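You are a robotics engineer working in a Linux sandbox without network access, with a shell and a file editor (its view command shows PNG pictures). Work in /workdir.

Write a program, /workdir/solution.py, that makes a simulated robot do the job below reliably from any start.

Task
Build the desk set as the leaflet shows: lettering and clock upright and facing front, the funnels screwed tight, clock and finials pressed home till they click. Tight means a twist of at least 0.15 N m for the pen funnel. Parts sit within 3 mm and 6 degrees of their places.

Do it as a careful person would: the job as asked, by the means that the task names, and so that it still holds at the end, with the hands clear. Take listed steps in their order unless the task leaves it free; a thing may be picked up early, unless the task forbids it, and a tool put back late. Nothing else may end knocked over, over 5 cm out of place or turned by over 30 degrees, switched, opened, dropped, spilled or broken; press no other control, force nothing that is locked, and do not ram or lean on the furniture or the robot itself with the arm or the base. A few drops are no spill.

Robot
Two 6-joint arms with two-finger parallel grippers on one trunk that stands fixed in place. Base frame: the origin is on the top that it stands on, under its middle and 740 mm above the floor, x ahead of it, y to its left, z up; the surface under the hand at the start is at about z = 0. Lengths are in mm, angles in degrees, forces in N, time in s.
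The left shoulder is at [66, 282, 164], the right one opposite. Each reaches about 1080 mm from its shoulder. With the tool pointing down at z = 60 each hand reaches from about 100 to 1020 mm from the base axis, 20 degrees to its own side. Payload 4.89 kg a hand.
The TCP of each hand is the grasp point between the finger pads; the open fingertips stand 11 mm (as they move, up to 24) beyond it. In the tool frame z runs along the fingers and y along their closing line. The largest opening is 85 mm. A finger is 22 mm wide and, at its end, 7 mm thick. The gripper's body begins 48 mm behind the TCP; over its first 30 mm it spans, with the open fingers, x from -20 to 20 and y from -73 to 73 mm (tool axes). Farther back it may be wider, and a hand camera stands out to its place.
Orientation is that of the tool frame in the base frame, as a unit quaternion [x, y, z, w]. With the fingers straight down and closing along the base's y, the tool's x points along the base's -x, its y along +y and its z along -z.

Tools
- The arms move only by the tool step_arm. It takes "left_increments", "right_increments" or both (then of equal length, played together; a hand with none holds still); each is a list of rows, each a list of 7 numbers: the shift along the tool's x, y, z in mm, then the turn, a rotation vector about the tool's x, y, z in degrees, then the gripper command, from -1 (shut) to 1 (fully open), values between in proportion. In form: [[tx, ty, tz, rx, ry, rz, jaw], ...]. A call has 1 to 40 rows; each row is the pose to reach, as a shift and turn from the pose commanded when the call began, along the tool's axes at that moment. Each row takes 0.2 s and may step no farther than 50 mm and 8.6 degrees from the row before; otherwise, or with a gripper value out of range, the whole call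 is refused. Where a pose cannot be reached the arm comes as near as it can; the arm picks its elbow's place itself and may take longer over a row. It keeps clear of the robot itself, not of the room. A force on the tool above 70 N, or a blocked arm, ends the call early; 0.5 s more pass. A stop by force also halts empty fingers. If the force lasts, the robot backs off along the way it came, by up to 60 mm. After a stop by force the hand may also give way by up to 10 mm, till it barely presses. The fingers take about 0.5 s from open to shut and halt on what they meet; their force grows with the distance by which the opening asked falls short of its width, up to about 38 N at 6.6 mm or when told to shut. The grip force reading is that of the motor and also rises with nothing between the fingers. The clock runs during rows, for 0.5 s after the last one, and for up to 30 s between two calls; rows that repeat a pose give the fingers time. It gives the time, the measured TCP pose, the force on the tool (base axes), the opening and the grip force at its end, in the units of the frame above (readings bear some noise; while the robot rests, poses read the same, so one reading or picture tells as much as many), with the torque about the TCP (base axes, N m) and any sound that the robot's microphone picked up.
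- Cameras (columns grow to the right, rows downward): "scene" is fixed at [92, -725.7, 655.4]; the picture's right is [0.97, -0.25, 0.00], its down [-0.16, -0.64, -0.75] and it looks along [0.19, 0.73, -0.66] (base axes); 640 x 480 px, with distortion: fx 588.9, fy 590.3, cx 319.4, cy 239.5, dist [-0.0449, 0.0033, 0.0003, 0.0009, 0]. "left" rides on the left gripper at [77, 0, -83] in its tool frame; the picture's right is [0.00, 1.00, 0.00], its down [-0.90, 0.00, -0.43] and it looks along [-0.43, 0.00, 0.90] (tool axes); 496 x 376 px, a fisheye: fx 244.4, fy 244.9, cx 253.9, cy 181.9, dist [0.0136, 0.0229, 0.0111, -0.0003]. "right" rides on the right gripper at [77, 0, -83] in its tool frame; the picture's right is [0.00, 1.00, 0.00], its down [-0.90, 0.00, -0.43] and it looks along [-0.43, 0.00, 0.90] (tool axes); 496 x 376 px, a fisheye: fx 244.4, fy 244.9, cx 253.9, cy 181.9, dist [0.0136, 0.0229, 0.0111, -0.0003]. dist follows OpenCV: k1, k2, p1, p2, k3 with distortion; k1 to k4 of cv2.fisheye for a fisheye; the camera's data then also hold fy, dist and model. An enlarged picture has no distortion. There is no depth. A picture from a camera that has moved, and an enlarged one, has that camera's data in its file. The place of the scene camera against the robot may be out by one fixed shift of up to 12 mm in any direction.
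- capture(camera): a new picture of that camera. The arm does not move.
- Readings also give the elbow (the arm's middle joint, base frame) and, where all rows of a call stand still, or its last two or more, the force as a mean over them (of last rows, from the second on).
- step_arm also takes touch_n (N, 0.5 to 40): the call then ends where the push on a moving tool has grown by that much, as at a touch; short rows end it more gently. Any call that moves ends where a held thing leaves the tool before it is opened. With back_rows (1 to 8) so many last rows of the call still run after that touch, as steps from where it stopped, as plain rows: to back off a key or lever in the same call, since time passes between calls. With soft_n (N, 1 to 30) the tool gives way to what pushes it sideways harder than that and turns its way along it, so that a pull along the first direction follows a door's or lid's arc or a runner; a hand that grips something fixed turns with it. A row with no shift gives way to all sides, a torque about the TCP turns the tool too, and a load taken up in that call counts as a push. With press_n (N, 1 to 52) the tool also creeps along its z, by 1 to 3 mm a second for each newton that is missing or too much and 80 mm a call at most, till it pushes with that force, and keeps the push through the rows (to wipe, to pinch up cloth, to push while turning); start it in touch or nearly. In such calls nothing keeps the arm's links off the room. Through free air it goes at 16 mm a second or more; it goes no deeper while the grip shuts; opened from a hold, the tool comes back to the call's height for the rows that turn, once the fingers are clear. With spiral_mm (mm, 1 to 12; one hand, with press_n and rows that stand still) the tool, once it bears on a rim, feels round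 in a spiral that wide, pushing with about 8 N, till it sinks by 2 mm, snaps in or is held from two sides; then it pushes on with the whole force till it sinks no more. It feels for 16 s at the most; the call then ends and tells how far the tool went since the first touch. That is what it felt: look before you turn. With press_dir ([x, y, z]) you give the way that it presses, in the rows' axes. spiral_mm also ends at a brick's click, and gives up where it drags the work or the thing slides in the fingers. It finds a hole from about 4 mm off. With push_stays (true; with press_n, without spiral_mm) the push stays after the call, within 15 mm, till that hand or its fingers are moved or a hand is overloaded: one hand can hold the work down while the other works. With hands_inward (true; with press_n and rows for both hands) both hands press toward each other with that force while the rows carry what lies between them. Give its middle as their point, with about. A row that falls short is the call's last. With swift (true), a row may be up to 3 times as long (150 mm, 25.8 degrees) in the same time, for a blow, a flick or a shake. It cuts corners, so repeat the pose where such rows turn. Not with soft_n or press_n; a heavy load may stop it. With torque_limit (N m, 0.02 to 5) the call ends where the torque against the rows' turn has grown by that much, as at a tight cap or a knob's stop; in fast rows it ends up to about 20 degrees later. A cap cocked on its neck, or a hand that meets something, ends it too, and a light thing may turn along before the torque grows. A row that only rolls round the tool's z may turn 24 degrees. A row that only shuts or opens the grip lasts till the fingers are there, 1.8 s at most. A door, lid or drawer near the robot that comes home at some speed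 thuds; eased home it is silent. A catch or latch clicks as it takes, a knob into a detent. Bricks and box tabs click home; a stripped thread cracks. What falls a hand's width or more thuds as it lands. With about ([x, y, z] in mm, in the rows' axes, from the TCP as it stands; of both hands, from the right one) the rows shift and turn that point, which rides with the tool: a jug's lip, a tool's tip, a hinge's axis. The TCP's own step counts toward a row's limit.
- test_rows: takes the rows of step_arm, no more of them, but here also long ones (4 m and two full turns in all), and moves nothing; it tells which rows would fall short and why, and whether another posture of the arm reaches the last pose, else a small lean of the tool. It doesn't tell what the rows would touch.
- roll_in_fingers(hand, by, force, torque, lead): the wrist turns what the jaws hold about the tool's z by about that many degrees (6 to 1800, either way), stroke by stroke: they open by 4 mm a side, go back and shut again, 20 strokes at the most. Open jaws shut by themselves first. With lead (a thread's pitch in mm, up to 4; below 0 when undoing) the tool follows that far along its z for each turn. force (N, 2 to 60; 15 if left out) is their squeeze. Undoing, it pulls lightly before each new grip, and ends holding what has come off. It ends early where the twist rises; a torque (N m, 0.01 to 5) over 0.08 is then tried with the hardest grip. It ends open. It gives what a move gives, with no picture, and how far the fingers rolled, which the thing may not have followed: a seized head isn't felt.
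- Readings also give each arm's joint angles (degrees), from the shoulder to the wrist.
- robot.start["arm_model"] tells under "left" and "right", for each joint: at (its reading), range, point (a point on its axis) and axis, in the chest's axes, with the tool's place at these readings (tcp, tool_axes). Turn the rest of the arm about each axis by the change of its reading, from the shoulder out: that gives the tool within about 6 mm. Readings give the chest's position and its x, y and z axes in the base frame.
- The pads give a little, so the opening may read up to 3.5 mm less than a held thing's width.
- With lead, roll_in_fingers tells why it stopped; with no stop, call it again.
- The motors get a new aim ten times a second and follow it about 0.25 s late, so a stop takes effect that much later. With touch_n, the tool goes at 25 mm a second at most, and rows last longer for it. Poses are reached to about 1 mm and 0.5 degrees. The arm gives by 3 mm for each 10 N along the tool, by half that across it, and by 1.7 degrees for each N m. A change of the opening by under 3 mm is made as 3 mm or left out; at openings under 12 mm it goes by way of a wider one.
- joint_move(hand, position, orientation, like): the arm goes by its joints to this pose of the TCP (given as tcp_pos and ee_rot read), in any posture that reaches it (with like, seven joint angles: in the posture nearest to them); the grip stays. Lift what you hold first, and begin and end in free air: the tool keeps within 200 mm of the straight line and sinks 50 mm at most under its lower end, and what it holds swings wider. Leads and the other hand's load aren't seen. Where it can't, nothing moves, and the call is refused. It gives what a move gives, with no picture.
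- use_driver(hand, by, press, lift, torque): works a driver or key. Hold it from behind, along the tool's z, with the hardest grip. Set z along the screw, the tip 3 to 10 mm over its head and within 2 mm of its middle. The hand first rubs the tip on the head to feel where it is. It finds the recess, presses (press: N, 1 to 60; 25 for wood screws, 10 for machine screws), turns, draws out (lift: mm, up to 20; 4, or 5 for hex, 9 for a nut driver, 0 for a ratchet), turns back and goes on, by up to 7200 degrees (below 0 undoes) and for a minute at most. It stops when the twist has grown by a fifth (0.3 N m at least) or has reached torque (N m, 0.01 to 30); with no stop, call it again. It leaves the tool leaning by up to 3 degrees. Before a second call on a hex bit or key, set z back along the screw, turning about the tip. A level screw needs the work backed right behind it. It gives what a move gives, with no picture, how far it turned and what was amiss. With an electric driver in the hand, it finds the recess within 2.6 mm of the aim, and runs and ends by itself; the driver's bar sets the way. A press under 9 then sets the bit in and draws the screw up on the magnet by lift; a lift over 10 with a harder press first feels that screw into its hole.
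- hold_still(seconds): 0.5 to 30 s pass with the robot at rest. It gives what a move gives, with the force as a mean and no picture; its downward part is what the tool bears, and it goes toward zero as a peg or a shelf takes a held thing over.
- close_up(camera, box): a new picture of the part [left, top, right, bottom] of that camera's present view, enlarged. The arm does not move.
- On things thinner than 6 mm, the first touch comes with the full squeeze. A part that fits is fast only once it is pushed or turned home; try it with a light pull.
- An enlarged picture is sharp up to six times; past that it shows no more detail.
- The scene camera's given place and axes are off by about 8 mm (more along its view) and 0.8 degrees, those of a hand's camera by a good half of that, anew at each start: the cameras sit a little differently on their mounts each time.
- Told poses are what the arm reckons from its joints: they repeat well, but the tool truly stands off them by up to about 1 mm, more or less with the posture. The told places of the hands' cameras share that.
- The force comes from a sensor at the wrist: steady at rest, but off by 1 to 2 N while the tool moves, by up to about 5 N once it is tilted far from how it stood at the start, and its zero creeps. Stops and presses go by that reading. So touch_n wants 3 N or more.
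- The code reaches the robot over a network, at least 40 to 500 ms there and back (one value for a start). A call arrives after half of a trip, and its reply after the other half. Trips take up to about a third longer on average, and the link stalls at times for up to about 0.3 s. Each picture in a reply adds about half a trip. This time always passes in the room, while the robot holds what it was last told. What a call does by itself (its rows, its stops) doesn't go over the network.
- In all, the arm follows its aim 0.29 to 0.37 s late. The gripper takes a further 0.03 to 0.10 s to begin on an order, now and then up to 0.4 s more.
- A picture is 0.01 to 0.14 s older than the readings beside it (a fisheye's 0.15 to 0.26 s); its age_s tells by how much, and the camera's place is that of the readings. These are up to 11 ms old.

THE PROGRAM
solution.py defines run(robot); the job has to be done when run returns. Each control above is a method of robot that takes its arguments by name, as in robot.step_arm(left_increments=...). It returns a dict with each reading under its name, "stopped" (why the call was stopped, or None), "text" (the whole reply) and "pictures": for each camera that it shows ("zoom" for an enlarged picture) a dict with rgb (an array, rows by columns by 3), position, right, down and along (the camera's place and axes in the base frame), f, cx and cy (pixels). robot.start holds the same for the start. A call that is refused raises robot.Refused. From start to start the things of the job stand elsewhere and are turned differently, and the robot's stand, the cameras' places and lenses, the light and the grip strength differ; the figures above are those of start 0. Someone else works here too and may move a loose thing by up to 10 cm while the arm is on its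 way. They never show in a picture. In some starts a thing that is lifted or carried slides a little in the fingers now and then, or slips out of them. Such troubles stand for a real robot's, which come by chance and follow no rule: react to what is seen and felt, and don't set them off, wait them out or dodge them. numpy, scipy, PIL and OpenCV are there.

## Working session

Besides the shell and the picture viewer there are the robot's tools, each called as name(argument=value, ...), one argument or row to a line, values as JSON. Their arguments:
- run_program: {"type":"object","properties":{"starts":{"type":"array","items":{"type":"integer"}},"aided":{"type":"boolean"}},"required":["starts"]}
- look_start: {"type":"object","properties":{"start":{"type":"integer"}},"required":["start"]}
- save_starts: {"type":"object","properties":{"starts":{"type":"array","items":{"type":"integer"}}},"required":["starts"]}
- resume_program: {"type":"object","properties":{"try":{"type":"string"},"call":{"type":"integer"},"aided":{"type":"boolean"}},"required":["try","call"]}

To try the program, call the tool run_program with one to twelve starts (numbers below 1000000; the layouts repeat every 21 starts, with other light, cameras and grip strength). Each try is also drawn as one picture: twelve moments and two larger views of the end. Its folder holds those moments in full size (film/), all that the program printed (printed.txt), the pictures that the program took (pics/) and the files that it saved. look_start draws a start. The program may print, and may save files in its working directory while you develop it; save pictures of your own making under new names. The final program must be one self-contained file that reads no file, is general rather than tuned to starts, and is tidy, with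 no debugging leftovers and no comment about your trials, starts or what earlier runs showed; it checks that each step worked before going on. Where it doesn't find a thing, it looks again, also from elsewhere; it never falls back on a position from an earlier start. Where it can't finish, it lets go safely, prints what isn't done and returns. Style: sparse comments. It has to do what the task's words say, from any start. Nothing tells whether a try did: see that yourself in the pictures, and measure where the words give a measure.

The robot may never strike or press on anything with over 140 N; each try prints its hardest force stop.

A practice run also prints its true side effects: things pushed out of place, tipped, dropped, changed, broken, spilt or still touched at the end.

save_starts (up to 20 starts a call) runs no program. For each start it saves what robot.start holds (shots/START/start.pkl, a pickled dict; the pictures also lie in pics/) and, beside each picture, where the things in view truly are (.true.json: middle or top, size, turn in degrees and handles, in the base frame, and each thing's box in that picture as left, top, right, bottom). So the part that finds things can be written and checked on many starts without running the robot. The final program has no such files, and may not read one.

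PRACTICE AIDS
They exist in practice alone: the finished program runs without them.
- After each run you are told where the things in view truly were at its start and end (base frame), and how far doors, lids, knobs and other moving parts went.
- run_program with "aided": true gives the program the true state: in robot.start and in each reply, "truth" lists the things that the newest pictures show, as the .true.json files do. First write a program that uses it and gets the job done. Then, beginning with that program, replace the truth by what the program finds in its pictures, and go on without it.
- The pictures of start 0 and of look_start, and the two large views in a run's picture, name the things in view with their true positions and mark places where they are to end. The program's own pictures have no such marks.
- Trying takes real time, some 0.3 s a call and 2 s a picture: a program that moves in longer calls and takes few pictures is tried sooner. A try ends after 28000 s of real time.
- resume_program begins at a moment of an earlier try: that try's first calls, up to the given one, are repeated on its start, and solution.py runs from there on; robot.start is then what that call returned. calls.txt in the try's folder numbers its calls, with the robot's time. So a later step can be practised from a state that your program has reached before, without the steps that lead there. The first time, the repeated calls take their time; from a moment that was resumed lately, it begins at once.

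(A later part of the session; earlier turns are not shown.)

```bash
cd /workdir && cat dev/p5_space.py dev/p6_plan.py
```

```text
# ---------------------------------------------------------------- keeping clear

PARKS = [np.array([a, -38, 100, 62, 90, 0], float) for a in (-20, 20, 60, 95, -60)]
BODY_GAP, FOREARM_GAP, TRUNK_GAP, ARM_GAP = 25.0, 32.0, 13.0, 28.0
LEVERS = np.array([9, 9, 7, 5, 4.5, 1.8])
TRAVEL_GAP = 15.0
UNSEEN = [block((-300, -900, 0), (430, 900, 160)), block((430, -900, 0), (900, 900, 270))]


def arm_beads(hand, q, width=OPEN):
    gripper = np.vstack([PALM, finger_beads(width)[::6]])
    return np.concatenate([hand.arm.links(q), carried(hand.arm.pose(q), gripper)], -2)


class Space:
    """Judges stacks of poses of one hand against the room, the trunk and both arms."""

    def __init__(self, cell, hand, blocks, others):
        self.arm, self.refused, self.blocks, self.others = hand.arm, hand.refused, blocks, others
        self.body, self.daring = cell.body(), cell.daring

    def gaps(self, q, T, width, load):
        links, palm, near = self.arm.links(q), carried(T, PALM), finger_beads(width)
        near = carried(T, near if load is None else np.vstack([near, load]))
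        room = np.minimum(block_gap(self.blocks + self.body, near) - 0.4,
                          block_gap(self.blocks, np.concatenate([palm, links[:, 15:]], 1)) - 6)
        gripper = np.concatenate([palm, near[:, near[0, :, 3] > 5][:, ::2]], 1)
        moving = np.concatenate([gripper, links[:, 6:]], 1)
        own = [block_gap(TRUNK, moving) - TRUNK_GAP,
               gap_between(np.concatenate([gripper, links[:, WRIST]], 1), links[:, UPPER]) - BODY_GAP,
               gap_between(np.concatenate([gripper, links[:, -3:]], 1), links[:, FORE]) - FOREARM_GAP,
               np.max([gap_between(moving, other) for other in self.others], 0) - ARM_GAP]
        shunned = [np.linalg.norm((q - posture) * LEVERS, axis=1) - 20 for posture in self.refused]
        return room, np.min([np.min(own, 0) + self.daring, *shunned], 0)

    def slack(self, poses, width, load=None):
        """The spare distance at each pose; below zero a pose is not to be used."""
        T = np.reshape(poses, (-1, 4, 4))
        q = self.arm.joints(T)
        least = np.full(len(T), -99.0)
        reached = np.flatnonzero(~np.isnan(q[:, 0]))
        for k in range(0, len(reached), 200):
            some = reached[k:k + 200]
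            least[some] = np.minimum(*self.gaps(q[some], T[some], width, load))
        return least.reshape(np.shape(poses)[:-2])

    def swing(self, qa, qb, step):
        return np.linspace(qa, qb, int(np.linalg.norm((qb - qa) * LEVERS) / step) + 2)

    def route(self, start, goal, width, load=None):
        """A clear way from start to goal as a list of poses, or None. It rises first if it leads far, and slows near things."""
        ends = np.array([start, goal])
        q_ends = self.arm.joints(ends)
        if np.isnan(q_ends).any():
            return None
        room_ends, own_ends = self.gaps(q_ends, ends, width, load)

        def clear(q, widening):
            away = np.linalg.norm((q[:, None] - q_ends) * LEVERS, axis=2)
            some = (away.min(1) < 200) | (np.arange(len(q)) % 3 == (len(q) - 1) % 3)
            room, own = self.gaps(q[some], self.arm.pose(q[some]), width, load)
            wanted = np.minimum(np.minimum(room_ends, 3) - 1 + widening * away[some], TRAVEL_GAP).min(1)
            return np.all(room >= wanted) and np.all(own >= np.minimum(own_ends - 2 + 0.03 * away[some], 0).min(1))

        def joined(qa, qb):
            return clear(self.swing(qa, qb, 8), 0.08)

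        def raised(T, height):
            q = self.arm.joints(np.array([T] + line(T, moved(T, Z * max(0, height - T[2, 3])), 7)))
            return list(q[::4]) + [q[-1]] if np.isfinite(q).all() and clear(q, 0.03) else None

        span = np.linalg.norm((q_ends[0] - q_ends[1]) * LEVERS)
        stops = None
        heights = (0, 150, 210, 270, 340) if span < 330 else (210, 270, 150, 340, 0) if load is None else (110, 160, 210, 270, 340, 0)
        for height in heights:
            out, back = raised(start, height), raised(goal, height)
            if out and back and joined(out[-1], back[-1]):
                stops = out + back[::-1]
                break
        if stops is None:
            out, back = (next(filter(None, (raised(T, h) for h in (270, 210, 150))), [q]) for T, q in zip(ends, q_ends))
            middle = search(out[-1], back[-1], joined)
            if middle is None:
                return None
            stops = out + middle + back[::-1]
        fine = np.concatenate([self.swing(a, b, 8) for a, b in zip(stops, stops[1:])])
        poses, way = self.arm.pose(fine), [start]
        strides = minimum_filter1d(np.clip(2.2 * self.gaps(fine, poses, width, load)[0], 12, 46), 9)
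        for here, ahead, stride in zip(poses, poses[1:], strides):
            if len(line(way[-1], ahead, stride)) > 1:
                way.append(here)
        return way[1:] + [goal]


def search(qa, qb, joined):
    """Stops between two postures, found by growing a tree from each; None if the trees don't meet."""
    draw = np.random.default_rng(0)
    trees = [[qa]], [[qb]]

    def nearest(tree, q):
        return min(tree, key=lambda branch: np.linalg.norm((branch[-1] - q) * LEVERS))

    for k in range(500):
        aim = qa + (qb - qa) * draw.random() + draw.normal(0, [25, 22, 25, 30, 18, 50]) + [0, -5, -12, -15, 0, 0]
        aim = np.clip(aim, JOINT_RANGE[:, 0] + 3, JOINT_RANGE[:, 1] - 3)
        branch = nearest(trees[k % 2], aim)
        q = branch[-1] + (aim - branch[-1]) * min(1, draw.uniform(60, 400) / np.linalg.norm((aim - branch[-1]) * LEVERS))
        if not joined(branch[-1], q):
            continue
        trees[k % 2].append(branch + [q])
        other = nearest(trees[1 - k % 2], q)
        if joined(q, other[-1]):
            path = (branch + [q] + other[::-1])[::1 - 2 * (k % 2)]
            stops = [path.pop(0)]
            while path:
                skip = next(i for i in range(len(path) - 1, -1, -1) if i == 0 or joined(stops[-1], path[i]))
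                stops, path = stops + [path[skip]], path[skip + 1:]
            return stops
    return None


class Cell:
    """Both hands and what is known to stand round them."""

    def __init__(self, robot):
        self.robot = robot
        self.hands = [Hand(robot, 'left'), Hand(robot, 'right')]
        self.base, self.things, self.fixed = None, [], UNSEEN
        self.tried, self.mirages, self.daring = [], [], 0

    def other(self, hand):
        return self.hands[hand is self.hands[0]]

    def body(self, radius=77):
        """The trunk and the feet of both arms."""
        return TRUNK + [rod(radius, 0, 235, *(hand.arm.foot * hand.arm.mirror)[:2]) for hand in self.hands]

    def loose(self, kind):
        return [thing for thing in self.things if thing.kind is kind and not thing.fitted]

    def space(self, hand, without=(), as_it_is=False):
        """Unless it is taken as it is, the idle arm may be in whichever parking pose suits."""
        skip = list(without) + [h.held.thing for h in self.hands if h.held]
        blocks = [TABLE, WALL] + self.fixed + [b for t in self.things if t not in skip for b in t.blocks()]
        idle = self.other(hand)
        others = [arm_beads(idle, idle.q, idle.width)] if as_it_is else [arm_beads(idle, q) for q in PARKS[::2] + PARKS[3:4]]
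        return Space(self, hand, blocks, others)

    def drive(self, hand, goal, width=None):
        """Takes the hand to the goal while the other one stays; False if no way is found.

        It first rises, if need be, to where the fingers have room to go to their new width.
        """
        space, width = self.space(hand, as_it_is=True), hand.asked if width is None else width
        if width != hand.asked:
            sweep = np.vstack([finger_beads(w) for w in np.linspace(hand.asked, width, 5)])
            lifts = (moved(hand.T, height * Z) for height in (0, 25, 50, 90, 140))
            roomy = next((T for T in lifts if block_gap(space.blocks, carried(T, sweep)) > 8), None)
            if roomy is None or roomy[2, 3] > hand.T[2, 3] and not self.drive(hand, roomy):
                return False
        way = space.route(hand.T, goal, *((hand.held.width, hand.held.beads()) if hand.held else (width,)))
        why = way and hand.play([hand.T] * (width != hand.asked) + way, width)
        if why:
            raise Trouble(f'the {hand.name} hand was stopped on its way: {why}')
        return bool(way)

    def travel(self, hand, goal, width=None, then=()):
        """Takes the hand to the goal, first parking the other arm clear of it and of the poses that follow."""
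        idle = self.other(hand)
        postures = hand.arm.joints(np.array([goal, *then]))
        if np.isnan(postures).any():
            raise Trouble('a pose is out of reach')
        mine = arm_beads(hand, postures).reshape(-1, 4)

        def room(q):
            return min(gap_between(mine, arm_beads(idle, q)), 70)

        if idle.T[2, 3] > 400 and room(idle.q) >= min(50, max(map(room, PARKS)) - 3) and self.drive(hand, goal, width):
            return
        for again in (False, True):
            for q in sorted(PARKS, key=room, reverse=True)[:3]:
                if room(q) > ARM_GAP - 3 and self.drive(idle, idle.arm.pose(q)) and self.drive(hand, goal, width):
                    return
            if not again:
                any(self.drive(hand, hand.arm.pose(q)) for q in PARKS[:2])
        raise Trouble(f'no clear way for the {hand.name} hand')


# ---------------------------------------------------------------- choosing hands and grips

class Place:
    """Where a part belongs on the base, on which earlier parts it rests, and how deep it goes in along its way."""

    def __init__(self, kind, pose, depth, hosts=(), way=-Z, sunk=TOP):
        self.kind, self.pose, self.depth, self.hosts, self.way, self.sunk = kind, pose, depth, hosts, way, sunk
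        self.standoff = depth + (STANDOFF if way[2] else 8)
        self.thing = None

    def goal(self, base):
        """The part's pose as its hosts stand now."""
        if len(self.hosts) == 2:
            a, b = (apply(host.thing.T, (5, 0, 52)) for host in self.hosts)
            return upright((a + b) / 2 - self.depth * Z, np.degrees(np.arctan2(*(b - a)[1::-1])))
        if self.hosts:
            host = self.hosts[0]
            mouth = apply(inv(host.pose), self.pose[:3, 3] - self.depth * self.way)
            if self.kind.round and self.way[2]:
                return moved(base.T @ self.pose, apply(host.thing.T, mouth) - apply(base.T @ host.pose, mouth))
            return host.thing.T @ inv(host.pose) @ self.pose
        return base.T @ self.pose


def places():
    """The leaflet's steps, in their order."""
    case = Place(CASE, shift(*CASE_AT, TOP - 10), 10)
    clock = Place(CLOCK, case.pose @ CLOCK_IN_CASE, 7.5, [case], Y)
    pillars = [Place(PILLAR, upright((*at, TOP - 12), 180 * (at[0] > 0)), 12) for at in PILLARS_AT]
    sign = Place(SIGN, shift(0, PILLARS_AT[0][1], TOP + 4), 36, pillars)
    finials = [Place(FINIAL, pillar.pose @ shift(z=52), 6, [pillar]) for pillar in pillars]
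    rosettes = [Place(ROSETTE, shift(*at, TOP), STUD_TOP - TOP) for at in STUDS_AT]
    funnels = [Place(FUNNEL, shift(*at, TOP + 9), STUD_TOP - TOP - 9) for at in STUDS_AT]
    pens = [Place(PEN, funnel.pose @ shift(z=15), 45, [funnel], sunk=TOP + 69) for funnel in funnels]
    return [case, clock, *pillars, sign, *finials, *rosettes, *funnels, *pens]


class Load:
    def __init__(self, thing, pose, width, point):
        self.thing, self.pose, self.width, self.point = thing, pose, width, point
        self.down, self.unsure, self.attempts = -(thing.T @ inv(pose))[2, :3], False, 0

    def grip(self):
        grip = Grip(self.point, self.width, 0, 0)
        grip.tool = inv(self.pose)
        return grip

    def fit_for_use(self):
        """Whether the part may be fitted as it is held: pressing and screwing want the fingers along its axis."""
        kind = self.thing.kind
        slant = angle_between(self.pose[:3, 2], -Z)
        return kind is SIGN or self.attempts < 2 and slant < {FUNNEL: 4, FINIAL: 25}.get(kind, 180)

    def beads(self):
        return carried(self.pose, self.thing.kind.beads)


class Move:
    """One carry: to the part's place (spun about its own axis), or else to a resting pose, let go with a lean from that."""

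    def __init__(self, hand, grip, spare, spin=np.eye(4), rest=None, lean=None):
        self.hand, self.grip, self.spare, self.spin, self.rest, self.lean = hand, grip, spare, spin, rest, lean


SPARES, RELEASE, STANDOFF, APPROACH, RETREAT = (16, 9), 9, 30, 55, 25
TOPPLES = [(30, 2), (50, 2), (62, 3), (68, 4), (70, 8)]


def shifted(poses, offsets):
    """Each pose with each of the offsets added to its position."""
    poses = np.repeat(poses[:, None], len(offsets), 1)
    poses[..., :3, 3] += offsets
    return poses


def effort(space, tools, width, spare, out, back=RETREAT, loose=False):
    """How awkward it is to take or leave a part at each tool pose; infinite where it can't be done.

    The part goes in or out by the shift out. A loose one may also come back the way the hand went.
    """
    cost = np.full(len(tools), np.inf)
    some = np.flatnonzero(space.slack(tools, width + spare) > 0)
    if len(some):
        backs = space.slack(tools[some, None] @ np.array([shift(z=-d) for d in (10, back / 2, back)]), min(width + spare, OPEN))
        lifts = space.slack(shifted(tools[some], np.outer((0, 0.5, 1), out)), width)
        q = space.arm.joints(tools[some])
        limit = np.minimum(q - JOINT_RANGE[:, 0], JOINT_RANGE[:, 1] - q).min(1)
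        strain = np.maximum(0, 14 - backs[:, -1]) + np.maximum(0, 20 - limit) / 2
        cost[some] = np.where(backs.min(1) > 0, strain + np.where(lifts.min(1) > 0, 0, 8 if loose else np.inf), np.inf)
    return cost


def way_out(thing):
    """The lift that frees a part from where it stands."""
    if thing.sunk > thing.T[2, 3]:
        return thing.T[:3, 2] * (thing.sunk - thing.T[2, 3] + STANDOFF)
    return Z * (STANDOFF + 10)


def takes(space, thing, grips):
    """The grips by which a hand can take the thing, as (cost, grip, spare opening)."""
    best = {}
    for width, (k, spare) in itertools.product({g.width for g in grips}, enumerate(SPARES)):
        some = [g for g in grips if g.width == width and g not in best and (thing.T @ g.tool)[2, 2] < -0.3]
        if some:
            costs = effort(space, thing.T @ np.array([g.tool for g in some]), width, spare, way_out(thing), APPROACH, not thing.seat)
            best.update({g: (cost + g.cost + 6 * k, g, spare) for cost, g in zip(costs, some) if cost < np.inf})
    return list(best.values())


def fittings(space, place, base, grips):
    """For each grip with which a hand can fit the part: the costs and the spins about the part's axis."""
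    goal, out = place.goal(base), -base.T[:3, :3] @ place.way * place.standoff
    spins = np.array([turn(Z, a) for a in ANY_ROLL] if place.kind.round and place.way[2] else [np.eye(4)])
    found, alike = {}, {}
    for grip in grips:
        roll = turn(Z, yaw_of(grip.tool @ turn(Z, 90))) if len(spins) > 1 else np.eye(4)
        key = np.round(inv(roll) @ grip.tool, 2).tobytes().replace(np.float64(-0.0).tobytes(), np.float64(0).tobytes())
        if key not in alike:
            alike[key] = effort(space, goal @ spins @ inv(roll) @ grip.tool, grip.width, place.kind.release, out)
        if alike[key].min() < np.inf:
            found[grip] = alike[key] + 2 * (place.kind is FUNNEL) * np.isinf(alike[key]).sum(), spins @ inv(roll)
    return found


def prop_poses():
    """Poses, in the case's frame, at which shut fingers touch its back, and how far from the clock's axis they do."""
    fingers, poses, misses = finger_beads(0), [], []
    leans = [(0, 0), *itertools.product(range(-90, 91, 30), (12, 25, 40, 55))]
    for (x, z), (side, tilt), roll in itertools.product(((0, 60), (0, 80), (13, 80), (-13, 80)), leans, range(0, 360, 45)):
        T = shift(x, 0, z) @ turn(Z, side) @ turn(X, -tilt) @ DOWN @ turn(Z, roll) @ shift(z=3 - tip(0))
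        behind = carried(T, fingers)
        behind = behind[(np.abs(behind[:, 0]) < 29 + behind[:, 3]) & (behind[:, 2] < 89 + behind[:, 3])]
        x, y, z, radius = behind[np.argmin(behind[:, 1] - behind[:, 3])]
        if abs(x) < 22:
            poses.append(moved(T, Y * (11 + radius - y)))
            misses.append(np.hypot(2 * x, z - 60))
    return np.array(poses), np.array(misses)


def props(cell, hand, case, tools):
    """For each of the hand's poses at the clock, the other hand's poses behind the case, as (cost, pose), best first."""
    helper = cell.other(hand)
    poses, misses = prop_poses()
    poses, back = case.T @ poses, case.T[:3, 1]
    slack = cell.space(helper, [case]).slack(shifted(poses, np.outer((0, 3), back)), 0).min(1)
    poses, slack, misses = poses[slack > 0], slack[slack > 0], misses[slack > 0]
    q = helper.arm.joints(poses)
    limit = np.minimum(q - JOINT_RANGE[:, 0], JOINT_RANGE[:, 1] - q).min(1)
    strain = np.maximum(0, 12 - slack) + np.maximum(0, 20 - limit) / 2 + 5 * (1 + poses[:, :3, 2] @ back) + misses / 5
    found, arms = [], arm_beads(helper, q, 0)
    for tool in tools:
        gaps = gap_between(arms, arm_beads(hand, hand.arm.joints(tool), 45)) - ARM_GAP if len(poses) else slack
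        costs = strain + np.maximum(0, 10 - gaps) + 8 * np.maximum(0, 1 - gaps)
        found.append([(costs[k], poses[k]) for k in np.argsort(costs) if gaps[k] > -7])
    return found


def pressings(cell, hand, place, grips):
    """As fittings, for the clock: only the grips that leave the other hand room behind the case."""
    fits = fittings(cell.space(hand, cell.loose(CLOCK)), place, cell.base, grips)
    backings = props(cell, hand, place.hosts[0].thing, [place.goal(cell.base) @ grip.tool for grip in fits])
    return {grip: (costs + found[0][0], spins) for (grip, (costs, spins)), found in zip(fits.items(), backings) if found}


def roomy(cell, T, limit):
    """Whether, with the base at this pose, the two hands could press the clock in with no more than so much strain."""
    trial, (case, clock, *_) = copy(cell), places()
    trial.base, case.thing = Thing(BASE, T), Thing(CASE, T @ case.pose)
    trial.things = [trial.base, case.thing] + [t for t in cell.things if t.kind not in (BASE, CASE)]
    return any(costs.min() + grip.cost < limit for hand in cell.hands
               for grip, (costs, _) in pressings(trial, hand, clock, CLOCK.grips).items())


def drags(cell):
    """Small clear moves of the base to where there is room for the clock, as (hand, tool poses in the case's socket).

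    Parted fingers are stiff only across the socket, so they turn the base or shift it that way.
    """
    base = cell.base
    blocks = cell.body() + [b for t in cell.things if base not in (t, t.seat) for b in t.blocks()]
    options = itertools.product((0, 13, -13, 23, -23, 50, -50), (0, 20, -20, 40, -40))
    for angle, way in sorted(options, key=lambda o: abs(o[0]) ** 1.2 + abs(o[1]))[1:]:
        goal = base.T @ shift(y=way) @ turn(Z, angle)
        path = np.array([base.T] + line(base.T, goal @ turn(Z, 4 * np.sign(angle)), 4, 2))
        beads = carried(path, BASE.beads)
        gaps, rear = block_gap(blocks, beads), beads[..., 0].min(1)
        if gaps.min() < min(gaps[0] - 1, 10) or rear.min() < min(rear[0], PLAN[0, 0, 0] + 20):
            continue
        holds = [(hand, path @ grip.tool) for hand in cell.hands for grip in SOCKET_GRIPS]
        costs = [effort(cell.space(hand, [base]), tools, SOCKET_WIDTH, 0, 40 * Z).max() for hand, tools in holds]
        if min(costs) < np.inf and roomy(cell, goal, 22):
            yield holds[int(np.argmin(costs))]


def free_spots(cell, thing):
    """Bare places on the table, the roomiest near the thing first."""
    spots = np.array([(x, y, 20.0, 0) for x in range(130, 520, 26) for y in range(-420, 421, 26)])
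    blocks = cell.body(110) + [b for t in cell.things if t is not thing for b in t.blocks()]
    room = block_gap(blocks, spots[:, None], 90.0) - thing.kind.radius / 2
    order = np.argsort(0.12 * np.linalg.norm(spots[:, :2] - thing.middle[:2], axis=1) - room)
    chosen = []
    for spot in spots[order][room[order] > 22, :3] * [1, 1, 0]:
        if all(np.linalg.norm(spot - other) > 45 for other in chosen):
            chosen.append(spot)
    return chosen[:14]


def laying(kind, rest, grip):
    """The lean from a resting pose with which this grip can leave the part, or None. A disc may topple onto its back."""
    leans = [np.eye(4)]
    if kind in (CLOCK, ROSETTE) and rest[2, 2] > 0.999:
        side = unit(grip.tool[:3, 2] * [-1, -1, 0])
        for angle, drop in TOPPLES:
            cos, sin, _ = heading(angle)
            leans.append(moved(kind.resting(cos * Z + sin * side), drop * Z - kind.high[0] * (1 - cos) * side))
    for lean in leans:
        tool = rest @ lean @ grip.tool
        palm, fingers = (block_gap([TABLE], carried(tool, spheres)) for spheres in (PALM, finger_beads(grip.width)))
        if tool[2, 2] < -0.3 and palm > 6.5 and fingers > 0.45:
            return lean
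    return None


def plan(cell, thing, place, prefer=None):
    """The next carry that brings the thing to its place or nearer to that, with its cost; None if there is none."""
    kind = thing.kind
    spaces = {hand: cell.space(hand, [thing]) for hand in cell.hands}
    present = [thing.holder.held.grip()] if thing.holder else []
    grips = kind.grips + [grip for grip in present if thing.holder.held.fit_for_use()]
    fits = {hand: pressings(cell, hand, place, grips) if kind is CLOCK else fittings(space, place, cell.base, grips)
            for hand, space in spaces.items()}

    def swing(hand, A, B):
        return np.linalg.norm((hand.arm.joints(A) - hand.arm.joints(B)) * LEVERS, axis=-1) / 150

    def dislike(hand, grip):
        return 15 * cell.tried.count((hand, grip)) + 12 * (prefer not in (None, hand))

    def ways_to_hold(hand, part, grips):
        if part.holder:
            return [(0, grip, RELEASE) for grip in present if grip in grips and hand is part.holder]
        return takes(spaces[hand], part, [grip for grip in grips if grip not in present])

    def direct(part):
        moves = []
        for hand in cell.hands:
            for cost, grip, spare in ways_to_hold(hand, part, list(fits[hand])):
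                costs, spins = fits[hand][grip]
                costs = costs + np.nan_to_num(swing(hand, part.T @ grip.tool, place.goal(cell.base) @ spins @ grip.tool))
                cost += dislike(hand, grip) * (part is thing) + np.linalg.norm(part.middle - hand.arm.foot * hand.arm.mirror) / 200
                moves.append((cost + costs.min(), Move(hand, grip, spare, spins[costs.argmin()])))
        return min(moves, key=lambda m: m[0], default=(np.inf, None))

    def turnable(part):
        return min([cost for hand in cell.hands for cost, _, _ in takes(spaces[hand], part, righting)], default=np.inf), None

    best = straight = direct(thing)
    if best[0] < (np.inf if present else 45):
        return best
    holds = [(hand, *take) for hand in cell.hands for take in ways_to_hold(hand, thing, kind.turning + kind.grips + present)]
    ready = next((rest for rest in kind.rests if rest[2, 2] > 0.999), kind.rests[0])
    for rest, onward in [(ready, direct)] + [(rest, turnable) for rest in kind.rests if rest[2, 2] < 0.1][:1]:
        if onward is turnable:
            righting = [grip for grip in kind.turning + kind.grips if laying(kind, np.eye(4), grip) is not None]
        lays = [(cost + dislike(hand, grip) + 30 * (1 - lean[2, 2]), hand, grip, spare, lean)
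                for hand, cost, grip, spare in holds if (lean := laying(kind, rest, grip)) is not None]
        for spot in free_spots(cell, thing):
            poses, ways = np.array([upright(spot, yaw) @ rest for yaw in range(0, 360, 20)]), []
            for cost, hand, grip, spare, lean in sorted(lays, key=lambda lay: lay[0])[:6]:
                tools = poses @ lean @ grip.tool
                costs = effort(spaces[hand], tools, grip.width, RELEASE, STANDOFF * Z)
                costs += cost + np.nan_to_num(swing(hand, thing.T @ grip.tool, tools))
                ways += [(c, k, Move(hand, grip, spare, rest=poses[k], lean=lean)) for k, c in enumerate(costs) if c < np.inf]
            after = {}
            for cost, k, move in sorted(ways, key=lambda w: w[0]):
                fresh = k not in after and not any(np.allclose(poses[k], old) for old in thing.laid)
                if fresh and len(after) < (2 if kind.round and kind is not CLOCK and onward is direct else 9):
                    after[k] = onward(Thing(kind, poses[k]))[0]
                    best = min(best, (cost + after[k] + (25 if onward is direct else 75), move), key=lambda b: b[0])
            if best[0] < (60 if onward is direct else 110) and best is not straight:
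                break
        if best[1]:
            break
    return best
```

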